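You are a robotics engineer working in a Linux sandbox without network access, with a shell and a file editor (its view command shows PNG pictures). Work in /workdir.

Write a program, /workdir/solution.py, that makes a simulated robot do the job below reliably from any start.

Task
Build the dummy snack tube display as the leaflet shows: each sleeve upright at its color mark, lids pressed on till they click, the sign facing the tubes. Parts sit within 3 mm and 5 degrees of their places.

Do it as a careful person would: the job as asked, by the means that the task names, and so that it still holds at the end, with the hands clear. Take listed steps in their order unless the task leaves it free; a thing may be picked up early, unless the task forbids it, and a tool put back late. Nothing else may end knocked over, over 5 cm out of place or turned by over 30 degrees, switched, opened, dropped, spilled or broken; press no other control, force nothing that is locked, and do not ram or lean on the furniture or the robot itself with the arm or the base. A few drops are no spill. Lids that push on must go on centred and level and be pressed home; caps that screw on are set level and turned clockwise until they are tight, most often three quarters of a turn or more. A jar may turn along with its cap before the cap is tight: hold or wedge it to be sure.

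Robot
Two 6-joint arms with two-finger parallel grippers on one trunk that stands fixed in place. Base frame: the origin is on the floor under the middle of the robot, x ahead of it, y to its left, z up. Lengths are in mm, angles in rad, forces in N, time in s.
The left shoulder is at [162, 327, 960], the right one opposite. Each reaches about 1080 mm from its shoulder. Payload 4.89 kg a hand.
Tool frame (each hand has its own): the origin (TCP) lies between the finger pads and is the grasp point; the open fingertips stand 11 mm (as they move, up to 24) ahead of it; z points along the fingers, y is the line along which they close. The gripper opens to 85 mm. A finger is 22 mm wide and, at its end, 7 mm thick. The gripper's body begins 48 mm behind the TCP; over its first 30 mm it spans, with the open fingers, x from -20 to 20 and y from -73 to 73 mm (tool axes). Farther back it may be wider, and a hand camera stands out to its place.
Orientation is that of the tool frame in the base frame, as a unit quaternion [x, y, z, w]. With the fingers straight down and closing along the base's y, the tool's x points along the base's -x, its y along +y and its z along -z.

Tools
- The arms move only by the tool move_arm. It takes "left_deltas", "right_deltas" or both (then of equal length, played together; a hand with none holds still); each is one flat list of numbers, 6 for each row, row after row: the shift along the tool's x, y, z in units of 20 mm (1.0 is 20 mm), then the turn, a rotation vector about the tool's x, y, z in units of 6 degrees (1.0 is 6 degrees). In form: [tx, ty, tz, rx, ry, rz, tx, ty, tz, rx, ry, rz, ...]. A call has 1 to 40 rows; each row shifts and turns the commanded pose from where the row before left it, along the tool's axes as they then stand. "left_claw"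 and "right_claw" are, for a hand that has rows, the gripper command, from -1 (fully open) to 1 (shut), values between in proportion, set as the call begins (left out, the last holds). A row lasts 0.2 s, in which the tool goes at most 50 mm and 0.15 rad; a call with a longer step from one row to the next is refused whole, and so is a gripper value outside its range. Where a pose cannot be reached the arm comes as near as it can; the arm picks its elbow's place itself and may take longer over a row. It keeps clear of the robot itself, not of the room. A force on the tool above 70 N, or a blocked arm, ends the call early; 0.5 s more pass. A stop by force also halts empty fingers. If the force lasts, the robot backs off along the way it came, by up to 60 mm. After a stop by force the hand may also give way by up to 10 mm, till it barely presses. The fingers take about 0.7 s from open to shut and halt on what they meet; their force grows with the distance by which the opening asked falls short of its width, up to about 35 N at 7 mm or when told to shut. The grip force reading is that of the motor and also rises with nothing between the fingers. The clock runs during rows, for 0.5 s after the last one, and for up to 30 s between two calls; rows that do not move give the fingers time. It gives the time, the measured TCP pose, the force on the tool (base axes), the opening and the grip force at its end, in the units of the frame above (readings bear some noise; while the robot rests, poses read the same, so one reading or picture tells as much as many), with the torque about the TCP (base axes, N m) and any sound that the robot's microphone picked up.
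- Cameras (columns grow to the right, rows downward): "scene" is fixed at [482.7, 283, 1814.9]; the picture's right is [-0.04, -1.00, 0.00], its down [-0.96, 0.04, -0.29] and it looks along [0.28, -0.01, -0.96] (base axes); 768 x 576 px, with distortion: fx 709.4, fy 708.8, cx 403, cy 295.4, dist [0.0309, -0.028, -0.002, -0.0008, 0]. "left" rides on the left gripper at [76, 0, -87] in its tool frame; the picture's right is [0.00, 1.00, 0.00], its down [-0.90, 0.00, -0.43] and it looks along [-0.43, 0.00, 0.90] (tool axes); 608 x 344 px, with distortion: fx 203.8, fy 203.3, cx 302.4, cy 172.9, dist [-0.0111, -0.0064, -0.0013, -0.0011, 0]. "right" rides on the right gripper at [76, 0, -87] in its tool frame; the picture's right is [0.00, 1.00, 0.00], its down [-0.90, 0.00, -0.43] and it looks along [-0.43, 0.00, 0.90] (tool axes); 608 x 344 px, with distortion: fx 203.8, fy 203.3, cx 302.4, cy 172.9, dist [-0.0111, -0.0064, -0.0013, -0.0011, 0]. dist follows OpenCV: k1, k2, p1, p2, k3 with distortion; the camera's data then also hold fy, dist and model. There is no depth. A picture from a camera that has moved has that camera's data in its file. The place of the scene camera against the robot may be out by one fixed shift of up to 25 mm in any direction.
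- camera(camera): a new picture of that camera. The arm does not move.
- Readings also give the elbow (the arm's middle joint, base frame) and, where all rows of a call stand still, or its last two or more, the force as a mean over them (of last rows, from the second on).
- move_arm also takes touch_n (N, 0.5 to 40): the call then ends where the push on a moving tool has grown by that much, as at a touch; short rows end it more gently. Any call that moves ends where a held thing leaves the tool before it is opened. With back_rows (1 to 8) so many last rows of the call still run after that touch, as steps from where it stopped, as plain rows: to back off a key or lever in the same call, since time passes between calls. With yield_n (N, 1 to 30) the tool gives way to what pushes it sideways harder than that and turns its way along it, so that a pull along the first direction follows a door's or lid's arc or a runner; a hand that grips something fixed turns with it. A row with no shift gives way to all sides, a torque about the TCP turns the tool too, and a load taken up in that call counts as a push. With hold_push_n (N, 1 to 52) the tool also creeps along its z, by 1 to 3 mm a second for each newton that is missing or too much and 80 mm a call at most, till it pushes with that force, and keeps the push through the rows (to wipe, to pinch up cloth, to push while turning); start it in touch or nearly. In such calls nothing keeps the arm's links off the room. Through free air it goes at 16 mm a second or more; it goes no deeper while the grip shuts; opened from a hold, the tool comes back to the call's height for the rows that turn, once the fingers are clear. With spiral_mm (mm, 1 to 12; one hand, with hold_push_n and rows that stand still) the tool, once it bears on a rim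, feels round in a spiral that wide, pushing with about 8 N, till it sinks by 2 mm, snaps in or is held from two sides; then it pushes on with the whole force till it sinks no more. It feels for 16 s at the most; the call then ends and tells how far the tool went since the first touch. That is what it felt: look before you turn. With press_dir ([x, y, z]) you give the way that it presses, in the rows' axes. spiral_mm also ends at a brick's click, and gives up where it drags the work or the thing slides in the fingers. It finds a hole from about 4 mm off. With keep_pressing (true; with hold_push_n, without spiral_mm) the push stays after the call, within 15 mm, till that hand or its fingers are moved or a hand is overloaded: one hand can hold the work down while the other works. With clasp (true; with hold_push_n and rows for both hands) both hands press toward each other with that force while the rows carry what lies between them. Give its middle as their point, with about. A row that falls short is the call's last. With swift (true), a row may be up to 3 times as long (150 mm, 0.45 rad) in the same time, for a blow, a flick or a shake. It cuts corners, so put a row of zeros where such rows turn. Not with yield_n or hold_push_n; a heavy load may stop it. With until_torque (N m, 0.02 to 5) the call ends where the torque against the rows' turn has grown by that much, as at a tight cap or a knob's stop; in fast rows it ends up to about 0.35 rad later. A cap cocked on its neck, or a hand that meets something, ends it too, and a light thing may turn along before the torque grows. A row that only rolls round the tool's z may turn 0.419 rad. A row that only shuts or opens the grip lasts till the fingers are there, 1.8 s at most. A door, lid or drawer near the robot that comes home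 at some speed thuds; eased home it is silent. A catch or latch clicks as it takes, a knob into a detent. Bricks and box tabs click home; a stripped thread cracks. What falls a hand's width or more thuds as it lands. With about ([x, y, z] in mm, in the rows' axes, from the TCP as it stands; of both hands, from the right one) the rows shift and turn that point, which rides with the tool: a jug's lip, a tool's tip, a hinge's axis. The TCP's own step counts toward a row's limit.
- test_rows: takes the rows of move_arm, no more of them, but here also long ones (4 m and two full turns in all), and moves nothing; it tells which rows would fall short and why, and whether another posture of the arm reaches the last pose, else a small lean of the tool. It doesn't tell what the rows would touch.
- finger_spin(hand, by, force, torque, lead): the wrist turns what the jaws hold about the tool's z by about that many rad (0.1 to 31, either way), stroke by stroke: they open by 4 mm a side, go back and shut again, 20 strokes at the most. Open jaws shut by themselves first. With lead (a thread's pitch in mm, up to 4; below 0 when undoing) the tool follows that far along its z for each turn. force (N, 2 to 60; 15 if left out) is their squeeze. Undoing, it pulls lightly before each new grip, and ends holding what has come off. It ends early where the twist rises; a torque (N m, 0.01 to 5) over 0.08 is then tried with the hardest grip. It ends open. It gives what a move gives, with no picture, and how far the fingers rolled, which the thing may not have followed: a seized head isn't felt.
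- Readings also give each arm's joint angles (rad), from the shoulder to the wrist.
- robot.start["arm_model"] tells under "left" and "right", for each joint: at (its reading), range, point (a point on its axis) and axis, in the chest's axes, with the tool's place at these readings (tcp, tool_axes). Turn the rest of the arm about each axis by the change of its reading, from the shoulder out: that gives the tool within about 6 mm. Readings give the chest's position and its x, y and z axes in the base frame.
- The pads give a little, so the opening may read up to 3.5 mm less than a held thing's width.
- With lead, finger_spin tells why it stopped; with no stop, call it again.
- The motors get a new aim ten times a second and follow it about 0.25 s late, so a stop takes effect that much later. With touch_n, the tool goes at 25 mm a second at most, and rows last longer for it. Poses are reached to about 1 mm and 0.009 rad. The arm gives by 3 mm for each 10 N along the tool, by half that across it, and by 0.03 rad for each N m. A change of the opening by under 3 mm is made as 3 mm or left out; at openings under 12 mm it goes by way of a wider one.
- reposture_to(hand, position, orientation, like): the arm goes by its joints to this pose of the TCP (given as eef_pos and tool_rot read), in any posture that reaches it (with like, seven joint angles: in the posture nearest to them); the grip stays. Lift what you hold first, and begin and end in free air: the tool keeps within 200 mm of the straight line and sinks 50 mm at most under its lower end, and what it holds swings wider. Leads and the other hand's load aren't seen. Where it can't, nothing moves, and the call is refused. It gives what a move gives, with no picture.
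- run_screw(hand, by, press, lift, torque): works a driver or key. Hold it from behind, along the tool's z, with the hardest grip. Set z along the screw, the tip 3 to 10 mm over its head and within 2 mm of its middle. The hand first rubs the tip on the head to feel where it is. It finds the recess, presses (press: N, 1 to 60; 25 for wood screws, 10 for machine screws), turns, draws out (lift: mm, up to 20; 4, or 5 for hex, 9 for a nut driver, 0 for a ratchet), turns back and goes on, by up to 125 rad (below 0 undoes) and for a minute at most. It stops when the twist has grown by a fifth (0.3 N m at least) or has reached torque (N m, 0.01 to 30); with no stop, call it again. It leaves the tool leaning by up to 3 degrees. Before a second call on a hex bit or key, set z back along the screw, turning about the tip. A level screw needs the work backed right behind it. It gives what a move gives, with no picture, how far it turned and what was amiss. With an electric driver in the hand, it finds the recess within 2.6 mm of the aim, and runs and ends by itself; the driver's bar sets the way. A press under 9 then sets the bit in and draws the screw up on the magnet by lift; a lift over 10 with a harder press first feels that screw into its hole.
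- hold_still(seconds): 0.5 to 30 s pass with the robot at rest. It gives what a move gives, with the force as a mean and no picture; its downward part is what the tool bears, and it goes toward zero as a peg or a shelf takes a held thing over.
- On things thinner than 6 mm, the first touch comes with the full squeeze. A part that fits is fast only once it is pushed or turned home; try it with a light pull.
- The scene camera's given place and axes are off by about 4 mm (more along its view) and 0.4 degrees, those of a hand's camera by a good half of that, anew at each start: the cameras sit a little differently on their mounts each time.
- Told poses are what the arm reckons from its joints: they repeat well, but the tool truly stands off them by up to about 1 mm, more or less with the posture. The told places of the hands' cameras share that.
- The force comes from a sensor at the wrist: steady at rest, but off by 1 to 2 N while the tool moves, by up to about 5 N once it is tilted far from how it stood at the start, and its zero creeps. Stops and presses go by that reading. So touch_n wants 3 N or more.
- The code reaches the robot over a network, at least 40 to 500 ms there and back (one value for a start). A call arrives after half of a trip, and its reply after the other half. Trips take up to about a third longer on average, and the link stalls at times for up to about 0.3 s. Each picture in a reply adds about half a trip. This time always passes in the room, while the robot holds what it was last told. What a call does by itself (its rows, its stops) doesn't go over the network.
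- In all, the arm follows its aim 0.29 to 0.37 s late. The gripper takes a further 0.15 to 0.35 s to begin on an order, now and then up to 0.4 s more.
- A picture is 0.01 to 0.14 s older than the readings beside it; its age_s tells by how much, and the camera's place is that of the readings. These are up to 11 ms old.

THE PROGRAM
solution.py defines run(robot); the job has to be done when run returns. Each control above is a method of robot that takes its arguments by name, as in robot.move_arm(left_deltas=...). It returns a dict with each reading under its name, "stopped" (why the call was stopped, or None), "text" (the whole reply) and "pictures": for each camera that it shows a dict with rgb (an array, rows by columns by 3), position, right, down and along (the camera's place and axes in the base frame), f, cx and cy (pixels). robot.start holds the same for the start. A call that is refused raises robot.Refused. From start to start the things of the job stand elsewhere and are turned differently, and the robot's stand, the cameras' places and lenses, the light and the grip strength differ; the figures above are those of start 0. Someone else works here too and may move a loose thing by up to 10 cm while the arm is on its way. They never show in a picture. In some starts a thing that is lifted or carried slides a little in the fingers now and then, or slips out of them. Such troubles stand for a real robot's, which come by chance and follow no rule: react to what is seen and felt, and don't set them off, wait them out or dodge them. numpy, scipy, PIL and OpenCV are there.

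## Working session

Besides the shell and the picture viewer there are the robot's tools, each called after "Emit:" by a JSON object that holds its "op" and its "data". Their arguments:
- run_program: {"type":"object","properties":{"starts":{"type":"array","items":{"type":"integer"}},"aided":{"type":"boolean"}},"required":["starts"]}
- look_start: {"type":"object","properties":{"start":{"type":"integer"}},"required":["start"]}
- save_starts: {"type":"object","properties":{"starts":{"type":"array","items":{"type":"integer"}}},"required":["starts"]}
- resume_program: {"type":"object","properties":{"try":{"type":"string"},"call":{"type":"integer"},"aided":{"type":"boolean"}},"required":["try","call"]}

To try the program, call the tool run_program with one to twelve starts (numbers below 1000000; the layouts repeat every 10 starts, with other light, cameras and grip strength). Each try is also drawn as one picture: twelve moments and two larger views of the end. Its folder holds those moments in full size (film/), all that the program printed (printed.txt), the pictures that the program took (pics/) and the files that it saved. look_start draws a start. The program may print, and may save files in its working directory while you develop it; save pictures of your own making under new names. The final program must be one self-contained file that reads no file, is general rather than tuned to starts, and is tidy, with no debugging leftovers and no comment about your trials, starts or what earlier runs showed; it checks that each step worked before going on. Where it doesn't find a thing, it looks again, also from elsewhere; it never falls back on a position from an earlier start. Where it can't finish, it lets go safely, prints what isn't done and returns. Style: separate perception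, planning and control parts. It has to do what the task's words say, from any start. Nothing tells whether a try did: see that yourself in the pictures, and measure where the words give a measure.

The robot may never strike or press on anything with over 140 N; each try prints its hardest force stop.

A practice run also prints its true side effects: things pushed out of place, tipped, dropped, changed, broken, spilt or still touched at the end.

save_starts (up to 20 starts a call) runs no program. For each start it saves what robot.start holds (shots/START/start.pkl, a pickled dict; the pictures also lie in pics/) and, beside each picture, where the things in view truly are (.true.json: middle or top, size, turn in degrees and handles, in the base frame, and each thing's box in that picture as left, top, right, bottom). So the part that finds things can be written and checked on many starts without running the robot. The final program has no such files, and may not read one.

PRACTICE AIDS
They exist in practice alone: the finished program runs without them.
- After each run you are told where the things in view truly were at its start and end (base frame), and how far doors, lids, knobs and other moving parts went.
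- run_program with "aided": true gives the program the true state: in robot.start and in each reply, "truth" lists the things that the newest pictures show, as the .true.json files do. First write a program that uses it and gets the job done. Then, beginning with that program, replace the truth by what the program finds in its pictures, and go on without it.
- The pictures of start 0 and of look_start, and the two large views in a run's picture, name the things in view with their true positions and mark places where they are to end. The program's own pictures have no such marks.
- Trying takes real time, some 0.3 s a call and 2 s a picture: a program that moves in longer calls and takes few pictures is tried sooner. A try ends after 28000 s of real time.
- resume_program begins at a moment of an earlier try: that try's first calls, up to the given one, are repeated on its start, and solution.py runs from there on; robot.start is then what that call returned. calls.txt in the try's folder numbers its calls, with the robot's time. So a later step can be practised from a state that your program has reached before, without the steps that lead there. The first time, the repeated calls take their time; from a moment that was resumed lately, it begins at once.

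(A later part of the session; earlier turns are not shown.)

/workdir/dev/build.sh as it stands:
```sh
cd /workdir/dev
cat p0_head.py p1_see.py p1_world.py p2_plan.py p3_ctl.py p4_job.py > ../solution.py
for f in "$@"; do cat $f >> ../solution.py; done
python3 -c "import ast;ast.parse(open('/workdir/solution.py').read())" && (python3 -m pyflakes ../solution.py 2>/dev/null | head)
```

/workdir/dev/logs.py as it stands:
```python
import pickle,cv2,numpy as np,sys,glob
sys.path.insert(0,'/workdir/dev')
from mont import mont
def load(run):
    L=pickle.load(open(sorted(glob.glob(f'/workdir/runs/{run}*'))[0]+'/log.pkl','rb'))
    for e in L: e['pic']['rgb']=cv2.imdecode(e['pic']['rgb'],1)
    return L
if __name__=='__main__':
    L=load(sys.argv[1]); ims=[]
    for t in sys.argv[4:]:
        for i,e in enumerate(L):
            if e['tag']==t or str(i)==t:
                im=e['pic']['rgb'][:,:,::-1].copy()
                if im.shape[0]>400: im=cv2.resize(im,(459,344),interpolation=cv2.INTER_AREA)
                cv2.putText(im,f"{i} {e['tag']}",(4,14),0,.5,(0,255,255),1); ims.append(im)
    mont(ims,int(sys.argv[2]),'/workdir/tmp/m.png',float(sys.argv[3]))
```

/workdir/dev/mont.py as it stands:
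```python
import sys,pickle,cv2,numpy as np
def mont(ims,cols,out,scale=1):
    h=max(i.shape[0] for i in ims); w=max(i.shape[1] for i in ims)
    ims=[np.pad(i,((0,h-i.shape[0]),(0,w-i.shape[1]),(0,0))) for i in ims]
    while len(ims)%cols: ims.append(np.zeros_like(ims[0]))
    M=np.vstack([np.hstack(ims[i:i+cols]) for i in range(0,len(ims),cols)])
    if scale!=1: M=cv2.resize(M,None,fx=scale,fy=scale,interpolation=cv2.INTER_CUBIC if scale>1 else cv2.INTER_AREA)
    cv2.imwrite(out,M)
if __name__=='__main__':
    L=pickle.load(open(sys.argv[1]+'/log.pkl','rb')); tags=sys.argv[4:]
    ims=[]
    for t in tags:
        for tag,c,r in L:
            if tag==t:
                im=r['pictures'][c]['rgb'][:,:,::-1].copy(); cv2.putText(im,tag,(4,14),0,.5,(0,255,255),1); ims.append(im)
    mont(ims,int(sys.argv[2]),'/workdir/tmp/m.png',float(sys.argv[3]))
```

```bash
cd /workdir/dev; sed -n 1,32p p1_world.py; sed -n 340,520p p1_world.py; sed -n 296,328p p2_plan.py; sed -n 595,700p p2_plan.py
```

```text
def small_motion(values):
    return Frame(np.array(values[:3], float), turn(values[3:6]))


def refit(sightings, frame, pivot, spread, reaches=(4.0, 2.5, 1.5, 1.5)):
    """Fits a thing's frame to its edges. Returns the frame and the fit.

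    The spread tells how far it may shift along and turn about the pivot's axes, and the glow.
    """
    free = np.flatnonzero(spread)

    def placed(values):
        full = np.zeros(7)
        full[free] = values
        return pivot @ small_motion(full) @ pivot.inverse() @ frame, full[6]

    def model(values):
        moved, glow = placed(values)
        return [(sighting.view.frame.inverse() @ moved, glow) for sighting in sightings]

    fit = adjust(sightings, model, np.array(spread, float)[free], reaches)
    return placed(fit.values)[0], fit


def rate(view, kind, frame, depth):
    """How well a thing with this frame suits the picture, and the share of its outline that is in sight."""
    edges, share = edge_scores(view, kind, frame.p[None], frame.R, depth)
    return edges[0] * math.sqrt(color_scores(view, kind, frame.p[None], frame.R, depth, glare=True)[0]), share[0]


                self.doubt(part)
        return seen

    def measure_stand(self, view, also=()):
        """Fits the stand anew in a hand's view. Tells whether it is seen.

        Unless the picture clearly shows that it has moved, it is taken to be near its home.
        """
        depth, home = view.depth_of(self.things() + list(also)), self.stand_home
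        if home:
            frame, fit = self._fit_stand(view, depth, home, [1.2, 1.2, 0.5, 0, 0, 0.005])
            moved = np.abs(Thing("stand", frame).surface() - Thing("stand", home).surface()).max()
            if fit.count > 25 and fit.match > (0.45 if moved < 2 else 0.7):
                self.move_stand(frame)
                self.stand_home = frame if moved > 3 else home
            if fit.count <= 25 or fit.match > 0.45:
                return True
        places = grid(*[np.arange(-130, 131, 8.0)] * 2, [0]) + self.stand.frame.p
        roughs = [self.stand.frame] + [frame for _, frame in find(view, "stand", places, depth, 0.0, 2)]
        frame, fit = max((self._fit_stand(view, depth, rough, [3, 3, 1 if home else 4, 0, 0, 0.02]) for rough in roughs),
                         key=lambda pair: pair[1].match * (pair[1].count > 40))
        if fit.count <= 40 or fit.match < 0.7:
            return False
        self.move_stand(frame)
        self.stand_home = home and frame
        return True

    @staticmethod
    def _fit_stand(view, depth, rough, slack):
        return refit([Sighting(view, "stand", depth)], rough, rough, slack + [0.3], (6.0, 3.0, 2.0, 1.5, 1.5))

    def register(self, view, slack):
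        """Corrects the place of a view's camera by the stand. Tells whether that is seen well enough."""
        rough, depth = view.frame, view.depth_of(self.things() + [self.held] * bool(self.held))
        fit = adjust([Sighting(view, "stand", depth)],
                     lambda values: [((rough @ small_motion(values)).inverse() @ self.stand.frame, values[6])],
                     [slack] * 3 + [0.005] * 3 + [0.3], (4.0, 3.0, 2.0, 1.5))
        if fit.match > 0.45:
            view.frame = rough @ small_motion(fit.values)
        return fit.match > 0.45

    def calibrate_hand(self, name, views):
        """Fits the true place of a hand's camera to several views of the stand; the first time also the stand's."""
        stand, first = self.stand.frame, self.stand_home is None
        sightings = [Sighting(view, "stand", view.depth_of(self.things())) for view in views]

        def placed(values):
            return Frame(stand.p + values[:3], turn_z(values[3]) @ stand.R)

        def model(values):
            frame, correction = placed(values), small_motion(values[4:10])
            return [((view.told @ correction @ small_motion(own)).inverse() @ frame, own[6])
                    for view, own in zip(views, values[10:].reshape(-1, 7))]

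        of_stand = [6, 6, 6, 0.03] if first else [0.01, 0.01, 0.01, 0.0001]
        of_camera, of_view = [3, 3, 3, 0.006, 0.006, 0.006], [0.2, 0.2, 0.2, 0.0007, 0.0007, 0.0007, 0.4]
        fit = adjust(sightings, model, of_stand + of_camera + of_view * len(views), (9.0, 6.0, 3.0, 2.0, 1.5, 1.5))
        if fit.match < (0.87 if first else 0.75):
            return False
        self.cameras[name] = Calibration(0.0 if first else 1.0, small_motion(fit.values[4:10]))
        self.move_stand(placed(fit.values))
        self.stand_home, self.table_z = self.stand.frame, self.stand.frame.p[2]
        for view in views:
            view.frame, view.calibration = view.told @ self.cameras[name].correction, self.cameras[name]
        return True

    def align_scene(self, view, stand_as_seen):
        """Corrects the scene camera, and all that it has found, by the stand's true place."""
        shift = self.stand.frame.p - stand_as_seen
        for thing in self.things([self.stand]):
            thing.frame, thing.error = thing.frame.shifted(shift), 4.0
        rough = view.frame = view.frame.shifted(shift)
        self.register(view, 15.0)
        self.cameras["scene"] = view.calibration = Calibration(2.0, view.told.inverse() @ view.frame)
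        for thing, tilt in [(self.leaflet, LEAFLET_LEAN), (self.rest, 0.0)] + [(part, 0.0) for part in self.loose]:
            if thing:
                ray = rough.to_local(thing.centre) @ view.frame.R.T
                place = view.frame.p + ray * (thing.centre[2] - view.frame.p[2]) / ray[2]
                thing.frame = resting(thing.kind, np.r_[place[:2], self.table_z], thing.frame.yaw, tilt)
        if self.rest:
            self.sign.frame = self.rest.frame.shifted(REST_FLOOR * UP)
        self.trodden = [thing.frame.p for thing in self.things()]

    def read_marks(self, views):
        counts = np.zeros((3, len(COLORS)))
        for view in views:
            depth = view.depth_of(self.things())
            for index, x in enumerate(POCKET_X):
                points = grid(x + np.linspace(-20, 20, 5), MARK_Y + np.array([-2, 2]), [STAND_HEIGHT])
                counts[index] += color_counts(view, self.stand.frame, points, UP, depth)
        order = max(itertools.permutations(range(3)), key=lambda order: counts[range(3), order].sum())
        if (counts[range(3), order] > 5).sum() >= 2:
            self.marks = [COLORS[index] for index in order]
        return self.marks

    def measure_held(self, view, tool):
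        """Sees whether the held thing has slid or turned between the pads, and how. Tells whether it is seen.

        A slide is believed only if it suits the picture clearly better, a turn the more so, above all a lid's.
        """
        kind, before = self.held.kind, tool @ self.grip
        depth = view.depth_of(self.things() if kind == "sign" else [])
        pads = tool @ Frame(np.array([0.0, 0.0, 8.0]))
        slack = np.array([2, 0.3, 2, 0.004, 0.025, 0] if kind in SHAPES else [3, 0.8, 3, 0.003, 0.025, 0.003])

        def fitted(frame, shares, doubt):
            sighting = Sighting(view, kind, depth, self.stand, aloft=True)
            frame, fit = refit([sighting], frame, pads, [*slack * shares, 0.3], (2.5, 2.0, 1.5, 1.5))
            return fit.match - doubt - (1.2 if kind == "lid" else 0.3) * angle_between(frame, before), fit.match, frame

        def slid(angle):
            tipped = before.turned(angle * tool.R[:, 1], pads.p)
            places = tipped.p + grid(np.arange(-15, 16, 1.5), [0], np.arange(-12, 25, 1.5)) @ tool.R.T
            return Frame(places[edge_scores(view, kind, places, tipped.R, depth, aloft=True)[0].argmax()], tipped.R)

        tries = [unmoved := fitted(before, [0.2, 1, 0.2, 1, 0.15, 1], 0.0)]
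        if unmoved[1] < 0.8:
            tries += [fitted(frame, [1, 1, 1, 1, 0.1, 1], 0.05) for frame in (before, slid(0.0))]
            tries += [fitted(slid(angle), 1, 0.1) for angle in np.radians(np.arange(-33, 34, 3 if kind in SHAPES else 1.5))]
        _, match, frame = best = max(tries, key=lambda fit: fit[0])
        if match > 0.28 and best is not unmoved:
            self.grip = tool.inverse() @ frame
        self.held.frame = tool @ self.grip
        return match > 0.28

    def measure_placed(self, view, part, index):
        """Fits a part that has just been let go at a pocket. Tells whether it is seen in its place.

        Glare may wash out most of a weight's edges against the white stand.
        """
        depth = view.depth_of([thing for thing in self.things([part])
                               if np.linalg.norm((thing.frame.p - part.frame.p)[:2]) > 20])
        slack, least = (0.4, 0.15) if part.kind == "weight" else (1.5, 0.3)
        frame, fit = refit([Sighting(view, part.kind, depth)], part.frame, Frame(part.centre),
                           [slack, slack, slack / 2, 0, 0, 0, 0.3], (3.5, 2.0, 1.5, 1.5))
        part.frame = frame
        return (min(edge_scores(view, part.kind, frame.p[None], frame.R, depth)[0][0], fit.match) > least
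                and np.linalg.norm(frame.p - self.pocket(index) - SHAPES[part.kind].seat * UP) < 4.0)

    def measure_sign(self, views):
        """Fits the upright sign to some views, turning its frame round if it faces the other way."""
        sign = self.sign
        depths = [view.depth_of(self.things([sign])) for view in views]
        points = grid(np.linspace(-85, 85, 8), [0], np.linspace(30, 170, 6))
        redness = 0.0
        for view, depth, side in [(*pair, side) for pair in zip(views, depths) for side in (-1, 1)]:
            pixels = facing_pixels(view, sign.frame, points, np.array([0, side, 0]), depth, 0.2)
            redness -= side * (view.at(view.colors["red"], pixels).sum() - 0.25 * len(pixels))
        frame = sign.frame if redness >= 0 else sign.frame @ standing(0, 0, 0, np.pi)
        sightings = [Sighting(view, "sign", depth, self.stand) for view, depth in zip(views, depths)]
        slack = sign.error + 2
        reaches = (12.0, 8.0, 5.0, 3.0, 2.0, 1.5) if slack > 4 else (4.0, 2.5, 1.5)
        tries = [refit(sightings, frame.turned(lean * frame.R[:, 0], frame.p), frame,
                       [slack, slack, slack / 4, 0.04, slack / 400, slack / 150, 0], reaches)
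                 for lean in (0.0, 0.018, -0.018, 0.036, -0.036, 0.054, -0.054)]
        frame, fit = max(tries, key=lambda pair: pair[1].match)
        if abs(redness) < 4 or fit.match < 0.35 or fit.count < 60:
            return False
        sign.frame, sign.error, sign.sure = frame, 1.0, True
        return True

    def sign_is_gone(self, view):
        """Whether a view shows that the sign is no longer where it was measured."""
        sighting, frame = Sighting(view, "sign", view.depth_of(self.things([self.sign])), self.stand), self.sign.frame
        fit = refit([sighting], frame, frame, [1.5, 1.5, 0.5, 0.005, 0.002, 0.005, 0.3], (4.0, 2.0, 1.5))[1]
        return fit.count > 30 and fit.match < 0.5

    def sign_is_in_slot(self):
        ends = np.array([[-SIGN_HALF, 0, 0], [SIGN_HALF, 0, 0]])
        return (np.abs(self.slot().to_local(self.sign.frame.to_world(ends)) - ends) < (4.5, 5.0, 6.0)).all()

    def sign_lean(self):
        """How far the middle of the sign in its slot is off toward the stand's back."""
        return self.slot().to_local(self.sign.frame.to_world(SIGN_HEIGHT * UP))[1] / 2
    def viewpoints(self, target, distance, cost, margin):
        """The three cheapest tool frames from which the hand's camera has a free view of a target."""
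        angles = grid(YAWS, np.arange(-5, 5) * 0.2, [0])
        axes = tool_frames(np.c_[np.zeros_like(angles), angles])[1]
        places = target - axes @ (HAND_CAMERA.p + distance * CAMERA_AIM)
        spare, gaps, heights = self.check(places, axes, hand_balls(85.0))
        good = np.flatnonzero((spare > 12) & (gaps >= margin) & (heights.min(1) > self.world.headroom()))
        costs = [cost(*angles[i, :2], axes[i] @ CAMERA_AIM) for i in good] + 0.3 * self.whim(len(good))
        tools = (Frame(places[i], axes[i]) for i in good[costs.argsort()])
        return list(itertools.islice((tool for tool in tools if self.sees(tool.to_world(HAND_CAMERA.p), target)), 3))

    def costs(self, choices, balls, least_gap):
        """What each choice of tool frames costs for being tight or far; infinite where it can't be done."""
        costs = np.full(len(choices), np.inf)
        downward = [i for i, (tool, *_) in enumerate(choices) if tool.R[2, 2] < -0.2 and abs(tool.R[2, 1]) < 0.5]
        if downward:
            spare, gaps = self.rate([choices[i] for i in downward], balls)
            tightness = 2.0 * np.maximum(least_gap + 9 - gaps, 0) + 0.3 * (FAR - gaps) + 0.8 * np.maximum(14 - spare, 0)
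            costs[downward] = np.where((spare > 1) & (gaps > least_gap), tightness, np.inf)
        return costs + 12 * self.whim(len(costs))


def posed_like(yaw, lean=0.0):
    """The cost of a viewpoint that should have this yaw and lean."""
    return lambda its_yaw, its_lean, _: abs(wrap(its_yaw - yaw)) + 3 * abs(its_lean - lean)


def looking_along(yaw, *directions):
    """The cost of a viewpoint that should look one of these ways, with the hand not far from this yaw."""
    return lambda its_yaw, its_lean, aim: (np.linalg.norm(aim - unit(np.array(directions)), axis=1).min()
                                           + 0.15 * abs(its_lean) + 0.06 * abs(wrap(its_yaw - yaw)))



# ---- moving the sign

SIGN_TILT = math.radians(5)     # within its plane, so that one corner finds the slot first
SIGN_INSET = 6.0                # of that corner from its place along the slot
SIGN_OPENING = 40.0
STEADYING_OPENING = 24.0
STEADYING_WIDTH = 62.0          # the opening that would take the same room as the strokes do
PAD = np.array([0.0, 0.0, 9.0])     # the middle of the shut pads, in the tool frame


def sign_grasps():
    """Grips of the top edge near one of its ends."""
    grasps, sign, balls = [], Thing("sign", ORIGIN), hand_balls(3.0)
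    for end, offset, facing, degrees in itertools.product((-1, 1), (70, 86, 50, 25), (1, -1), range(-60, 61, 10)):
        tool = tool_frame(np.zeros(3), 0.0 if end * facing > 0 else np.pi, math.radians(degrees))
        tool = tool.shifted(np.array([end * offset, 0, SIGN_HEIGHT - 17]) - tool.R @ PAD)
        body = tool.carry(balls[balls[:, 2] < -55])
        if (sign.distance(body[:, :3]) - body[:, 3]).min() > 8:
            cost = 0.4 * abs(degrees) + 0.3 * abs(offset - 70) + 8 * (facing < 0)
            grasps.append(Grasp(tool, BOXES["sign"][1], BOXES["sign"][1], cost))
    return grasps


def between_pads(grip):
    """The sign's frame in the tool's, once the fingers have pressed it flat between them."""
    normal = grip.R[:, 1]
    flat = turn(np.cross(normal, [0, np.sign(normal[1]), 0])) @ grip.R
    return Frame(PAD - flat @ (grip.to_local(PAD) * [1, 0, 1]), flat)


def near_corner(grasp_frame):
    """The sign's lower corner at the end at which it is gripped, in its own frame."""
    return np.array([math.copysign(SIGN_HALF, grasp_frame.to_world(PAD)[0]), 0.0, 0.0])


def sign_entry(slot, corner, height):
    """The sign's frame, tilted, with a corner over the slot at a height above the stand."""
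    end = np.sign(corner[0])
    return slot.turned(end * SIGN_TILT * slot.R[:, 1], slot.to_world(corner)).shifted(
        (SLOT_DEPTH + height) * UP - end * SIGN_INSET * slot.R[:, 0])


def sign_taking_costs(planner, frame, grasps, rise):
    picks = [frame @ grasp.frame for grasp in grasps]
    choices = [[pick, backed(pick, 50), lift_pose(planner.arm, pick, rise)] for pick in picks]
    return planner.costs(choices, hand_balls(SIGN_OPENING), 6.0) + [grasp.cost for grasp in grasps]


def slotting_costs(planner, grasps):
    """The tool's frames over the slot, and what it costs to put the sign into it, for each grasp."""
    slot = planner.world.slot()
    choices = [[slot @ grasp.frame, backed(slot @ grasp.frame, 50), slot.shifted(12 * UP) @ grasp.frame,
                sign_entry(slot, near_corner(grasp.frame), HOVER) @ grasp.frame] for grasp in grasps]
    return [choice[-1] for choice in choices], planner.costs(choices, hand_balls(STEADYING_WIDTH), 5.0)


def plan_sign(planner):
    """A move that takes the upright sign from where it is to over the slot, or None."""
    sign, grasps = planner.world.sign, sign_grasps()
    planner = planner.without(sign)
    alone = planner.without(*(body for body in planner.obstacles if isinstance(body, Body)))
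    hovers, costs = slotting_costs(alone, grasps)
    costs += sign_taking_costs(planner, sign.frame, grasps, clear_height(planner.world, sign))
    return first_with_way(alone, [Move(sign, grasp, SIGN_OPENING, hover, cost)
                                  for grasp, hover, cost in zip(grasps, hovers, costs) if np.isfinite(cost)])


def plan_handover(giver, taker):
    """The giver's move that brings the sign to where the taker can grip its other end, or None."""
    world, grasps = giver.world, np.array([grasp for grasp in sign_grasps() if abs(grasp.frame.to_world(PAD)[0]) > 60])
    sign, giver, taker = world.sign, giver.without(world.sign), taker.without(world.sign)
    first_costs = sign_taking_costs(giver, sign.frame, grasps, clear_height(world, sign))
    last_costs = slotting_costs(taker, grasps)[1]
    firsts, lasts = grasps[np.isfinite(first_costs)], grasps[np.isfinite(last_costs)]
    same_end = np.outer(*([near_corner(grasp.frame)[0] for grasp in some] for some in (firsts, lasts))) > 0
    moves = []
    for place, yaw in itertools.product(free_places(world, sign, (giver.arm, taker.arm), 30.0), YAWS[::2]):
        meeting = standing(*place + 25 * UP, yaw)
        room = min(thing.distance(meeting.carry(part_balls("sign"))[:, :3]).min() for thing in world.things([sign]))
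        if room < 25 or same_end.all():
            continue
        giving = sign_taking_costs(giver, meeting, firsts, 0.0) + first_costs[np.isfinite(first_costs)]
        taking = sign_taking_costs(taker, meeting, lasts, LIFT) + last_costs[np.isfinite(last_costs)]
        costs = np.where(same_end, np.inf, giving[:, None] + taking) + max(70 - room, 0)
        for i, j in zip(*np.unravel_index(np.argsort(costs, None)[:min(np.isfinite(costs).sum(), 30)], costs.shape)):
            hover, other = meeting @ firsts[i].frame, taker.arm.body(meeting @ lasts[j].frame, SIGN_OPENING)
            if (Body(giver.arm.body(hover, SIGN_OPENING)).distance(other[:, :3]) - 1.4 * other[:, 3]).min() > 25:
                moves.append(Move(sign, firsts[i], SIGN_OPENING, hover, costs[i, j]))
                break
    return first_with_way(giver, moves)


def steadying_strokes(slot, tool, opening):
    """For open fingers astride the sign in its slot: where to go across the slot, and how far a row.

    The slot has play, in which the sign may lean either way. One finger tips it back as far as it
    goes, which brings its foot to the front wall; the other then slowly raises it to that wall.
    """
    gap = (opening - BOXES["sign"][1]) / 2
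    tips = slot.to_local(tool.to_world(grid((-11, 11), [0], [fingertip_reach(opening)])))
    back, front = gap + 0.45 + (tips[:, 2].min() - SLOT_DEPTH) * math.radians(3.3), -gap - 1.5
    return [(back - 3, 1.5), (back, 1.0), (back - 3, 1.0), (front + 13, 3.0), (front + 7, 1.0), (front, 0.5),
            (front + 2, 0.5), (0.0, 3.0)]
```

```bash
cd /workdir/dev; cat dbg.py lib.py resume.py; grep -n "sign" ../runs/044_start73/trace.txt | head -5 | cut -c1-200; for d in ../runs/0{26,37,41,44}_*; do echo -n "$(basename $d) "; grep "true sign in slot" $d/trace.txt | head -2 | tr '\n' ' '; echo; done 2>/dev/null | cut -c1-130
```

```text
# ---------------------------------------------------------------- dev only
import pickle, time, builtins, sys, traceback
np.set_printoptions(precision=1, suppress=True, linewidth=220)
_trace = open('trace.txt', 'w')
def print(*a, **k):
    builtins.print('!!', *a, file=_trace, flush=True); builtins.print(*a)
def dbg(*a):
    builtins.print(*a, file=_trace, flush=True)
class D:
    log = []; job = None; truth = []; t0 = time.process_time()
def _caller():
    names = [f.name for f in traceback.extract_stack()[:-2] if hasattr(Job, f.name) and f.name not in ('run', 'look', 'look_from_above', 'go', 'travel')]
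    return '/'.join(names[-2:])
_call0 = Hand._call
def _call(h, rows, **options):
    out = _call0(h, rows, **options); r = h.rig.readings
    o = ' '.join(f"{k.split('_')[0] if 'claw' not in k else 'open'}={round((1 - v) * 42.5) if 'claw' in k else v}" for k, v in options.items() if k != 'press_dir')
    extra = [l for l in r['text'].split('\n') if not l.startswith(('left_', 'right_', 'chest', 'time_s', 'left joints', 'right joints', 'stopped'))]
    e = Rotation.from_matrix(h.frame.R @ h.aim.R.T).as_rotvec() * 1000
    dbg(f" . {r['time_s']} {_caller()} {h.name[0]} n{len(rows)} {o} p{h.frame.p} e{h.frame.p - h.aim.p} r{e.round(0).astype(int)} F{np.array(h._reading('contact_force'))} {('T%s' % (np.array(h._reading('torque'))*100).astype(int)) if 'sign' in _caller() else ''} w{h.opening}/{h.grip_force}", 'TOUCH' if 'as much as' in (out or '') else (out or '')[:150], extra or '')
    return out
Hand._call = _call
def _picture(rig, camera):
    reply = rig.robot.camera(camera=camera); p = dict(reply['pictures'][camera]); D.truth = reply.get('truth') or []
    p['rgb'] = cv2.imencode('.jpg' if D.jpg else '.png', np.asarray(p['rgb']), [cv2.IMWRITE_JPEG_QUALITY, 97] if D.jpg else [cv2.IMWRITE_PNG_COMPRESSION, 1])[1]
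    D.log.append(dict(tag=_caller(), cam=camera, pic=p, truth=D.truth, world=pickle.dumps(_plain(D.job.world)), readings={k: v for k, v in rig.readings.items() if k not in ('pictures', 'text', 'truth', 'arm_model')}))
    dbg(f" # {len(D.log) - 1} {camera} {_caller()} cpu {time.process_time() - D.t0:.0f}")
    for t in D.truth:
        key = t['name']; c = np.array(t['centre'], float)
        if key == 'display sign' and 'sign' in _caller() and (st := [s for s in D.truth if s['name'] == 'display stand']):
            q = standing(*st[0]['centre'], np.radians(st[0]['yaw'])).to_local(c) - [0, SLOT_Y, 85]
            if np.abs(q).max() < 50: dbg('   true sign in slot', q, 'tilt', t['tilt'])
        if t.get('tilt', 0) > 8 and key != 'leaflet': dbg('   TILTED', key, c, t['tilt'])
    return reply['pictures'][camera]
D.jpg = False
Rig.picture = _picture
def _plain(o):
    if isinstance(o, (list, tuple)): return [_plain(v) for v in o]
    if isinstance(o, dict): return {k: _plain(v) for k, v in o.items()}
    if isinstance(o, (World, Thing, Frame, Calibration, Arm, Grasp)): return dict({k: _plain(v) for k, v in vars(o).items()}, _type=type(o).__name__, _id=id(o))
    return o
NAMES = {'weight': 'weight', 'core': 'core', 'sleeve': 'sleeve', 'lid': 'lid', 'sign': 'display sign', 'stand': 'stand', 'rest': 'rest'}
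def terr(kind, centre):
    c = [t for t in D.truth if t['name'].endswith(NAMES.get(kind, '?'))]
    if not c: return ''
    t = min(c, key=lambda t: np.linalg.norm(np.array(t['centre']) - centre))
    return f"err{centre - np.array(t['centre'])} tilt {t.get('tilt')}"
def _wrap(cls, name, show):
    f = getattr(cls, name)
    def g(*a, **k):
        t = time.process_time(); out = f(*a, **k); s = show(out, *a, **k)
        if s: dbg(f"   {name} {s}" + (f" ({time.process_time() - t:.0f}s)" if time.process_time() - t > 2 else ''))
        return out
    setattr(cls, name, g)
def _things(w): return ' '.join(f"{t.kind[:2]}{(t.color or '')[:1]}({t.centre[0]:.0f},{t.centre[1]:.0f}{'' if t.upright else ',t%.0f' % np.degrees(t.frame.tilt)})" for t in w.things())
_wrap(World, 'survey', lambda o, w, *a, **k: ('' if w.is_complete() else 'LACKING ') + (_things(w) if D.__dict__.get('last') != (n := len(w.things())) else '') + (setattr(D, 'last', len(w.things())) or ''))
_wrap(World, 'measure', lambda o, w, v, p, **k: (f"{p.kind} {p.centre} {o} e{p.error:.1f} {terr(p.kind, p.centre)}" if o is False or sys._getframe(2).f_code.co_name == 'take' else ''))
_wrap(World, 'measure_stand', lambda o, w, *a: f"{o} {w.stand.frame.p} {np.degrees(w.stand.frame.yaw):.2f} {terr('stand', w.stand.centre)}")
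_wrap(World, 'calibrate_hand', lambda o, w, n, v: f"{o} n{len(v)} z{w.table_z:.1f} {w.cameras[n].correction.p}")
_wrap(World, 'read_marks', lambda o, *a: str(o))
_held0 = World.measure_held
def _held(w, v, tool):
    g = w.grip; o = _held0(w, v, tool)
    dbg(f"   measure_held {o} " + ('same' if w.grip is g else f"SLID {w.grip.p - g.p} {np.degrees(angle_between(w.grip, g)):.1f}") + ' ' + terr(w.held.kind, w.held.centre))
    return o
World.measure_held = _held
_wrap(World, 'measure_placed', lambda o, w, v, p, i: f"{o} {w.stand.frame.to_local(p.frame.p)} {terr(p.kind, p.centre)}")
_wrap(World, 'locate', lambda o, w, p, v: f"{o} n{len(v)} {p.kind} {p.color or ''} {p.centre} tilt {np.degrees(p.frame.tilt):.0f} {terr(p.kind, p.centre)}")
_wrap(World, 'register', lambda o, w, v, s: f"{o} {v.frame.p - v.told.p}")
_wrap(World, 'sign_lean', lambda o, w: f"{o:.1f} foot {w.slot().to_local(w.sign.frame.p)}")
_wrap(World, 'measure_sign', lambda o, w, v: f"{o} {w.sign.centre} yaw {np.degrees(w.sign.frame.yaw):.1f} tilt {np.degrees(w.sign.frame.tilt):.1f} {terr('sign', w.sign.centre)}")
_take0 = Job.take
def _take(job, hand, move):
    dbg(f"== {hand.name} {move.thing.kind} {move.thing.color or ''} {move.thing.centre} yaw/lean {np.degrees(tool_pose(move.pick)[3:5])} to {move.hover.p} {np.degrees(tool_pose(move.hover)[3:5])} cost {move.cost:.0f}")
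    return _take0(job, hand, move)
Job.take = _take
def _restore(o, memo):
    if isinstance(o, list): return [_restore(v, memo) for v in o]
    if isinstance(o, dict) and '_type' in o:
        if o['_id'] in memo: return memo[o['_id']]
        x = memo[o['_id']] = object.__new__(globals()[o['_type']])
        for k, v in o.items():
            if k[0] != '_': object.__setattr__(x, k, _restore(v, memo))
        return x
    if isinstance(o, dict): return {k: _restore(v, memo) for k, v in o.items()}
    return o
D.calls = 0; D.steps = []
class Counting:
    def __init__(s, robot): s._r = robot; s.start = robot.start; s.Refused = robot.Refused
    def __getattr__(s, n):
        f = getattr(s._r, n)
        def g(**k):
            D.calls += 1
            return f(**k)
        return g
_next0 = Job.next_step
def _next(job):
    out = _next0(job)
    state = dict(world=job.world, job={k: v for k, v in vars(job).items() if k not in ('rig', 'world', 'hand', 'helper')}, main=job.hand.name, snaps=job.rig.snaps,
                 hands=[{k: v for k, v in vars(h).items() if k != 'rig'} for h in job.rig.hands], readings={k: v for k, v in job.rig.readings.items() if k not in ('pictures', 'truth')})
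    D.steps.append((D.calls, out and out[0], pickle.dumps(_plain(state)))); dbg(f"--- step {len(D.steps) - 1} call {D.calls}: {out and out[0]}")
    return out
Job.next_step = _next
RESUME = None
def _job(robot):
    if not RESUME: return Job(robot)
    D.calls = RESUME[0]; s = _restore(pickle.loads(RESUME[2]), {})
    job, rig = object.__new__(Job), object.__new__(Rig); rig.robot, rig.readings, rig.hands, rig.snaps = robot, s['readings'], [], s.get('snaps', s['job']['snaps_before'])
    for v in s['hands']:
        h = object.__new__(Hand); vars(h).update(v, rig=rig); rig.hands.append(h)
    _R = Rig; globals()['Rig'] = lambda r: rig; Job.__init__(job, robot); globals()['Rig'] = _R
    for k, v in vars(World()).items(): vars(s['world']).setdefault(k, v)
    vars(job).update(s['job'], world=s['world']); job.hand, job.helper = sorted(rig.hands, key=lambda h: h.name != s['main'])
    return job
def run(robot):
    D.job = _job(Counting(robot))
    try:
        D.job.run()
    except Exception:
        print(traceback.format_exc())
    finally:
        pickle.dump(D.log, open('log.pkl', 'wb')); pickle.dump(D.steps, open('steps.pkl', 'wb'))
        builtins.print(f"t={D.job.rig.readings['time_s']:.0f} cpu={time.process_time() - D.t0:.0f} pics={len(D.log)}")
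import sys,pickle,json,glob
sys.path.insert(0,'/workdir/dev')
from logs import load
from mont import mont
for _f in ('p0_head','p1_see','p1_world','p2_plan'):
    exec(compile(open(f'/workdir/dev/{_f}.py').read(),_f,'exec'),globals())
np.set_printoptions(precision=2,suppress=True,linewidth=200)
def small(v): return Frame(np.array(v[:3],float),turn(v[3:6]))
def tcp(r,name): return Frame(np.array(r[name+'_eef_pos'],float),Rotation.from_quat(r[name+'_tool_rot']).as_matrix())
def mkview(e,corr=Frame(np.zeros(3))):
    v=View(e['pic'],corr if isinstance(corr,Calibration) else Calibration(0.,corr))
    if e['cam']!='scene':
        b=hand_balls(e['readings'][e['cam']+'_width']); b[:,:3]=tcp(e['readings'],e['cam']).to_world(b[:,:3]); v.mask_robot(b)
    return v
def truth_things(T):
    out=[]
    for t in T:
        n=t['name']; c=t['centre']; y=math.radians(t['yaw']); z=t['foot_top_z'][0]
        if n=='display stand': out.append(Thing('stand',standing(c[0],c[1],740,y)))
        elif n=='display sign': out.append(Thing('sign',standing(c[0],c[1],z,y)))
        elif n=='sign rest': out.append(Thing('rest',standing(c[0],c[1],z,y-np.pi/2)))
        elif n in('tube lid','wooden core','ballast weight') or 'sleeve' in n:
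            k=n.split()[-1]; th=Thing(k,standing(c[0],c[1],z),1.0,True,np.array([50.*(n.split()[0]==q) for q in COLORS])); th.tilt=t['tilt']; out.append(th)
    return out
def draw(s,pose,glow=0,k=3,im=None):
    if im is None: im=cv2.resize(np.clip(s.view.rgb[:,:,::-1],0,255).astype(np.uint8),None,fx=k,fy=k,interpolation=cv2.INTER_CUBIC)
    e=s.errors(pose,glow)
    for p,t,er in zip(s.view.lens(pose.to_world(s.points)),s.trust,e):
        c=(0,255,0) if abs(er)<.8 and t>.3 else (0,0,255)
        cv2.circle(im,tuple(np.rint((p+.5)*k-.5).astype(int)),1,c,-1)
    return im
MOUNT=Frame(np.array([75.68,0,-87.]),Rotation.from_euler('xyz',[-.4453,0,np.pi/2]).as_matrix())
def ktcp(e): return camera_frame(e['pic'])@MOUNT.inverse()
def restore(e):
    memo={}
    def go(o):
        if isinstance(o,list): return [go(v) for v in o]
        if isinstance(o,dict) and '_type' in o:
            if o['_id'] in memo: return memo[o['_id']]
            c=globals()[o['_type']]; x=object.__new__(c); memo[o['_id']]=x
            for k,v in o.items():
                if k[0]!='_': object.__setattr__(x,k,go(v))
            return x
        if isinstance(o,dict): return {k:go(v) for k,v in o.items()}
        return o
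    w=go(pickle.loads(e['world']))
    for k,v in vars(World()).items():
        if not hasattr(w,k): setattr(w,k,v)
    return w
_st=pickle.load(open('/workdir/shots/0/start.pkl','rb')); ARMS={n:Arm(n,_st) for n in('left','right')}
def wview(e,w=None):
    w=w or restore(e); v=View(e['pic'],w.cameras[e['cam']]); r=e['readings']
    v.mask_robot(np.vstack([ktcp(e).carry(hand_balls(r[n+'_width'])) if n==e['cam'] else ARMS[n].body(tcp(r,n),r[n+'_width']) for n in ARMS]))
    return w,v
def tsign(e):
    t=[t for t in e['truth'] if t['name']=='display sign']
    return t and t[0]
def base(v,k=2,mask=True):
    im=np.clip(v.rgb[:,:,::-1],0,255).astype(np.uint8).copy()
    if mask: im[np.isfinite(v.robot_depth),0]=200
    return cv2.resize(im,None,fx=k,fy=k,interpolation=cv2.INTER_CUBIC)
def show(v,thing,depth=None,k=2,im=None,reach=1.5):
    s=Sighting(v,thing.kind,v.robot_depth if depth is None else depth); pose=v.frame.inverse()@thing.frame; s.search(pose,reach)
    return draw(s,pose,0,k,base(v,k) if im is None else im)
def step_state(run,k):
    S=pickle.load(open(sorted(glob.glob(f'/workdir/runs/{run}*'))[0]+'/steps.pkl','rb')); memo={}
    def go(o):
        if isinstance(o,list): return [go(v) for v in o]
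        if isinstance(o,dict) and '_type' in o:
            if o['_id'] in memo: return memo[o['_id']]
            x=memo[o['_id']]=object.__new__(globals()[o['_type']])
            for k,v in o.items():
                if k[0]!='_': object.__setattr__(x,k,go(v))
            return x
        return {k:go(v) for k,v in o.items()} if isinstance(o,dict) else o
    return go(pickle.loads(S[k][2]))
def step_planner(s,name,attempt=0):
    w=s['world']; o=[n for n in ARMS if n!=name][0]; r=s['readings']
    return Planner(ARMS[name],w,w.things()+[Body(ARMS[o].body(tcp(r,o),r[o+'_width']))]+[w.held]*(w.holder==o),attempt)
import sys,pickle,glob,os
d=sorted(glob.glob(f'/workdir/runs/{sys.argv[1]}*'))[0]; S=pickle.load(open(d+'/steps.pkl','rb'))
s=S[int(sys.argv[2])] if sys.argv[2].lstrip('-').isdigit() else [s for s in S if s[1] and sys.argv[2] in s[1]][0]
os.system('sh /workdir/dev/build.sh dbg.py '+' '.join(sys.argv[3:]))
open('/workdir/solution.py','a').write(f'\nRESUME = {s!r}\n'); print('try',os.path.basename(d),'call',s[0],s[1])
529:--- step 27 call 333: setting up the sign
530: . 794.4 inspect_sign/look_at l n20  p[ 732.9  -84.8 1014.2] e[-1.3 -0.1 -1. ] r[ 6 -3 -3] F[-0.4  1.  -0.4] T[-11   0  -8] w0.0/36.6  
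531: # 126 left inspect_sign/look_at cpu 147
532: . 797.3 inspect_sign/look_at l n9  p[ 784.3  -49.1 1015.3] e[-0.   0.4  0.1] r[-3  0  3] F[ 1.  -0.9  0.5] T[15 20 -7] w0.0/36.4  
533: # 127 left inspect_sign/look_at cpu 147
026_start40    true sign in slot [ 3.6  0.9 35. ] tilt 5    true sign in slot [ 3.6  0.9 35. ] tilt 5 
026_start41    true sign in slot [ 3.3  0.5 32. ] tilt 5    true sign in slot [ 3.3  0.5 32. ] tilt 5 
026_start42    true sign in slot [ 2. -0. 37.] tilt 6    true sign in slot [ 2. -0. 37.] tilt 6 
026_start43    true sign in slot [ 1.2 -0.  35. ] tilt 6    true sign in slot [ 3.2  0.  29. ] tilt 6 
026_start44    true sign in slot [-2.3 -0.9 36. ] tilt 5    true sign in slot [-2.3 -0.9 36. ] tilt 5 
026_start45    true sign in slot [ 3.3 -0.4 37. ] tilt 5    true sign in slot [ 3.3 -0.4 37. ] tilt 5 
026_start46    true sign in slot [ 6.   1.8 32. ] tilt 2    true sign in slot [ 6.   1.8 32. ] tilt 2 
026_start47 
026_start48 
026_start49 
037_start46 
037_start50 
037_start54    true sign in slot [-2.3 -0.9 34. ] tilt 5    true sign in slot [-2.3 -0.9 34. ] tilt 5 
037_start57    true sign in slot [-2.3 -0.9 35. ] tilt 5    true sign in slot [-2.3 -0.9 35. ] tilt 5 
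037_start58    true sign in slot [-2.7 -0.7 35. ] tilt 5    true sign in slot [-2.7 -0.7 35. ] tilt 5 
037_start59    true sign in slot [ 4.4 -0.2 38. ] tilt 5    true sign in slot [ 4.4 -0.2 38. ] tilt 5 
041_start60    true sign in slot [ 1.6 -0.1 36. ] tilt 5    true sign in slot [ 1.6 -0.1 36. ] tilt 5 
041_start61    true sign in slot [ 2.6  1.3 36. ] tilt 5    true sign in slot [ 2.6  1.3 36. ] tilt 5 
041_start62    true sign in slot [ 1. -1. 36.] tilt 5    true sign in slot [ 1. -1. 36.] tilt 5 
041_start63    true sign in slot [ 1.2 -0.  37. ] tilt 5    true sign in slot [ 2.2 -1.  28. ] tilt 5 
041_start64    true sign in slot [-0.4 -1.7 36. ] tilt 5    true sign in slot [-0.4 -1.7 36. ] tilt 5 
041_start65    true sign in slot [ 2.8  0.5 35. ] tilt 5    true sign in slot [ 2.8  0.5 35. ] tilt 5 
041_start66    true sign in slot [ 2.   1.4 35. ] tilt 5    true sign in slot [ 2.   1.4 35. ] tilt 5 
041_start67    true sign in slot [-2.4  0.1 36. ] tilt 5    true sign in slot [-2.4  0.1 36. ] tilt 5 
041_start68    true sign in slot [-1.2  0.7 36. ] tilt 5    true sign in slot [-1.2  0.7 36. ] tilt 5 
041_start69    true sign in slot [ 2.2 -0.5 36. ] tilt 5    true sign in slot [ 2.2 -0.5 36. ] tilt 5 
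044_start70    true sign in slot [ 2.6 -1.1 36. ] tilt 5    true sign in slot [ 2.6 -1.1 36. ] tilt 5 
044_start71    true sign in slot [ 7.6  1.6 30. ] tilt 0    true sign in slot [ 7.6  1.6 30. ] tilt 0 
044_start72    true sign in slot [ 2. -0. 36.] tilt 5    true sign in slot [ 3. -0. 36.] tilt 5 
044_start73    true sign in slot [ 4.2  0.  33. ] tilt 2    true sign in slot [ 5.2  0.  24. ] tilt 2 
044_start75    true sign in slot [ 2.8  0.5 37. ] tilt 5    true sign in slot [ 2.8  0.5 37. ] tilt 5 
044_start77    true sign in slot [-1.5  0.2 36. ] tilt 5    true sign in slot [-1.5  0.2 36. ] tilt 5 
```

```bash
cd /workdir/dev; cat x_sign.py; cat build.sh; sed -n 176,218p p1_world.py; grep -n "class View" -A75 p1_see.py | head -130
```

```text
def _exp(self):
    world, hand = self.world, self.hand; self.attempt = 0
    res = collections.defaultdict(list)
    V = [dict(a=3.3, t=1.8, s=0.5), dict(a=3.7, t=1.8, s=0.5), dict(a=3.5, t=1.8, s=1.0)]
    g0 = self.grasp
    for k in range(6 * len(V)):
        v = V[k % len(V)]; side = 1 if (k // len(V)) % 2 else -1
        try:
            slot = world.slot(); up = slot @ g0.frame
            self.go(hand, backed(up, 55), 40.0)
            hand.line(up, touch_n=6, rest=1)
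            hand.grip(0.0); hand.grip(24.0)
            world.measure_stand(self.look(hand)); slot = world.slot(); y = side * slot.R[:, 1]
            tip = min(slot.to_local(hand.frame.to_world([x, 0, fingertip_reach(hand.opening)]))[2] for x in (-11, 11))
            gap = (hand.opening - 3) / 2; off = side * slot.to_local(hand.frame.to_world(PAD))[1]
            far = 0.45 + (tip - 17) * math.radians(v['a'])
            F0 = np.array(hand._reading('contact_force'))
            hand.shift((gap + far - off - 3) * y, step=1.5, rest=2)
            self.look(hand); off = side * slot.to_local(hand.frame.to_world(PAD))[1]; F0 = np.array(hand._reading('contact_force'))
            hand.shift((gap + far - off) * y, step=1.0, rest=3)
            F = (np.array(hand._reading('contact_force')) - F0) @ slot.R
            self.look(hand); off = side * slot.to_local(hand.frame.to_world(PAD))[1]; t1 = off - gap - far
            hand.shift(-3 * y, step=1.0)
            hand.shift((-gap + 12 - off) * y, step=3.0)
            hand.shift(-6 * y, step=1.0, rest=2)
            self.look(hand); off = side * slot.to_local(hand.frame.to_world(PAD))[1]
            hand.shift(-(gap + v['t'] + off) * y, step=v['s'], rest=3)
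            self.look(hand); off = side * slot.to_local(hand.frame.to_world(PAD))[1]; t2 = -off - gap
            hand.shift(2 * y, step=0.5); hand.shift((gap - 1) * y, step=3.0); hand.back_off(50.0)
            world.sign.error = 2.0; self.inspect_sign(hand)
            st = [s for s in D.truth if s['name'] == 'display stand']; sg = [s for s in D.truth if s['name'] == 'display sign']
            q = standing(*st[0]['centre'], np.radians(st[0]['yaw'])).to_local(sg[0]['centre'])[1] - SLOT_Y if st and sg else 99
            res[str(v)].append(f"s{side} e{t1:.1f} F{F[1]:.1f} t{t2:.1f} -> {world.sign_lean():.1f} ({q:.1f})")
        except Trouble as e:
            res[str(v)].append(str(e)[:30]); self.get_clear()
    for k, r in res.items(): builtins.print(k, ' | '.join(r))
Job.run = _exp
cd /workdir/dev
cat p0_head.py p1_see.py p1_world.py p2_plan.py p3_ctl.py p4_job.py > ../solution.py
for f in "$@"; do cat $f >> ../solution.py; done
python3 -c "import ast;ast.parse(open('/workdir/solution.py').read())" && (python3 -m pyflakes ../solution.py 2>/dev/null | head)
    # ---- finding what is not known

    def survey(self, view, least=FOUND):
        """Looks for all that is unaccounted for."""
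        if self.stand is None:
            self.stand = self._find_one(view, "stand", self.ground(8.0))
            if self.stand is None:
                return
        if self.leaflet is None:
            self.leaflet = self._find_one(view, "leaflet", self.ground(12.0, within=600.0), LEAFLET_LEAN)
        if self.rest is None and self.sign is None:
            ground = self.ground(7.0)
            self.rest = self._find_one(view, "rest", ground[ground[:, 2] < self.table_z + 1], least=0.55)
            self.sign = self.rest and Thing("sign", self.rest.frame.shifted(REST_FLOOR * UP), self.rest.error)
        self._find_parts(view, least)

    def _find_one(self, view, kind, ground, tilt=0.0, least=0.65):
        found = find(view, kind, ground, view.depth_of(self.things()), tilt, 3)
        return Thing(kind, found[0][1], view.error(found[0][1].p)) if found and found[0][0] > least else None

    def _find_parts(self, view, least):
        """Once the work has begun, parts may have fallen over, and what is found wants a closer look.

        A poorer likeness will do near the place where a thing was missed.
        """
        begun, depth, ground = self.marks is not None, view.depth_of(self.things()), self.ground(4.0)
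        ground = ground[view.error(ground) < view.calibration.slack + 4.5]
        found = [(score + 0.2 * (self.last_seen is not None and math.dist(frame.p[:2], self.last_seen[:2]) < 200),
                  Thing(kind, frame, view.error(frame.p) + 1, not begun))
                 for kind in SHAPES if self.lacking(kind) for tilt in (0.0,) + begun * FALLEN_TILTS[kind]
                 for score, frame in find(view, kind, ground, depth, tilt, self.lacking(kind) + 4)]
        for score, part in sorted(found, key=lambda pair: -pair[0]):
            crowded = any(thing.distance(part.centre) < 6 for thing in self.things())
            ruled_out = any(kind == part.kind and np.linalg.norm(place - part.centre) < 40 for kind, place in self.ruled_out)
            if score < least or not self.lacking(part.kind) or crowded or ruled_out:
                continue
            self.measure(view, part)
            if not begun:
                self.trodden.append(part.frame.p)
            elif part.color and part.color in [thing.color for thing in self.things()]:
                continue
            self.loose.append(part)

29:class View:
30-    """One picture with its camera."""
31-
32-    def __init__(self, picture, calibration):
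33-        self.told, self.calibration = camera_frame(picture), calibration
34-        self.frame = self.told @ calibration.correction
35-        self.focal = np.array([picture["f"], picture.get("fy", picture["f"])], float)
36-        self.middle = np.array([picture["cx"], picture["cy"]], float)
37-        self.dist = np.array(picture.get("dist", np.zeros(5)), float)
38-        self.rgb = cv2.GaussianBlur(np.asarray(picture["rgb"], np.float32), (0, 0), 0.6)
39-        self.size = np.array(self.rgb.shape[1::-1])
40-        self.robot_depth = np.full(self.rgb.shape[:2], np.inf, np.float32)
41-
42-    @cached_property
43-    def colors(self):
44-        """For each name of a colour, the pixels that have it."""
45-        hue, saturation, value = cv2.split(cv2.cvtColor(self.rgb / 255, cv2.COLOR_RGB2HSV))
46-        grey = saturation < 0.3
47-        dull = value[grey & (value > 0.1) & (value < 0.62) & np.isinf(self.robot_depth)]
48-        table = np.median(dull) if dull.size else 0.4
49-        found = {name: (hue > low) & (hue < high) & (saturation > least) & (value > 0.12)
50-                 for name, (low, high, least) in HUES.items()}
51-        glaring = value > 0.92
52-        found["wood"] &= (hue < 42) | (glaring & (saturation < 0.5))
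53-        found["yellow"] &= (saturation > 0.5) | (value > 0.75)
54-        wood, white = found["wood"], grey & (value > 1.5 * table)
55-        red = self.rgb[..., 0] > 1.19 * self.rgb[..., 1]
56-        bore = (wood & (value < 1.6 * table)) | (value < 0.5 * table)
57-        found.update({"grey": grey, "pale": grey & (value > 1.05 * table), "white": white, "table": grey & ~white,
58-                      "lit wood": wood & (value > table), "no wood": ~wood, "glare": grey & (value > 0.97),
59-                      "tube": np.logical_or.reduce([found[name] for name in COLORS] + [bore]),
60-                      "red": red, "print": red | found["yellow"] | wood})
61-        return found
62-
63-    @cached_property
64-    def grain(self):
65-        """How clearly the picture changes along one direction, as the cosine and sine of twice its angle."""
66-        dx, dy = (cv2.Sobel(self.rgb, cv2.CV_32F, *order) / 8 for order in ((1, 0), (0, 1)))
67-        xx, yy, xy = (cv2.GaussianBlur(product.sum(-1), (0, 0), 0.8) for product in (dx * dx, dy * dy, dx * dy))
68-        return np.stack([xx - yy, 2 * xy], -1) / (xx + yy + 10.0 ** 2)[..., None]
69-
70-    def lens(self, local):
71-        """Pixels of points given in the camera's frame."""
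72-        flat = local[..., :2] / np.maximum(local[..., 2:], 5.0)
73-        x, y = flat[..., 0], flat[..., 1]
74-        k1, k2, p1, p2, k3 = self.dist
75-        r2 = np.minimum(x * x + y * y, 4.0)
76-        gain = 1 + r2 * (k1 + r2 * (k2 + r2 * k3))
77-        near = r2 < 4.0
78-        bent = np.stack([x * gain + near * (2 * p1 * x * y + p2 * (r2 + 2 * x * x)),
79-                         y * gain + near * (p1 * (r2 + 2 * y * y) + 2 * p2 * x * y)], -1)
80-        return bent * self.focal + self.middle
81-
82-    def pixels(self, points):
83-        return self.lens(self.frame.to_local(points))
84-
85-    def error(self, places):
86-        """How well this picture tells the place of what stands there."""
87-        rays = self.frame.p - places
88-        return self.calibration.slack + 0.7 * (rays ** 2).sum(-1) / (self.focal[0] * np.maximum(rays[..., 2], 10))
89-
90-    def inside(self, pixels, margin=2):
91-        return ((pixels >= margin) & (pixels <= self.size - 1 - margin)).all(-1)
92-
93-    def at(self, image, pixels):
94-        """An image's values at the nearest pixels."""
95-        whole = np.clip(np.rint(pixels), 0, self.size - 1).astype(int)
96-        return image[whole[..., 1], whole[..., 0]]
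97-
98-    def _cover(self, depth, points, distance):
99-        local = self.frame.to_local(points)
100-        local = local[local[:, 2] > 10]
101-        if len(local) >= 3:
102-            hull = cv2.convexHull(np.rint(np.clip(self.lens(local), -4000, 4000)).astype(np.int32))
103-            x, y, w, h = cv2.boundingRect(hull)
104-            window = depth[max(y, 0):max(y + h, 0), max(x, 0):max(x + w, 0)]
```

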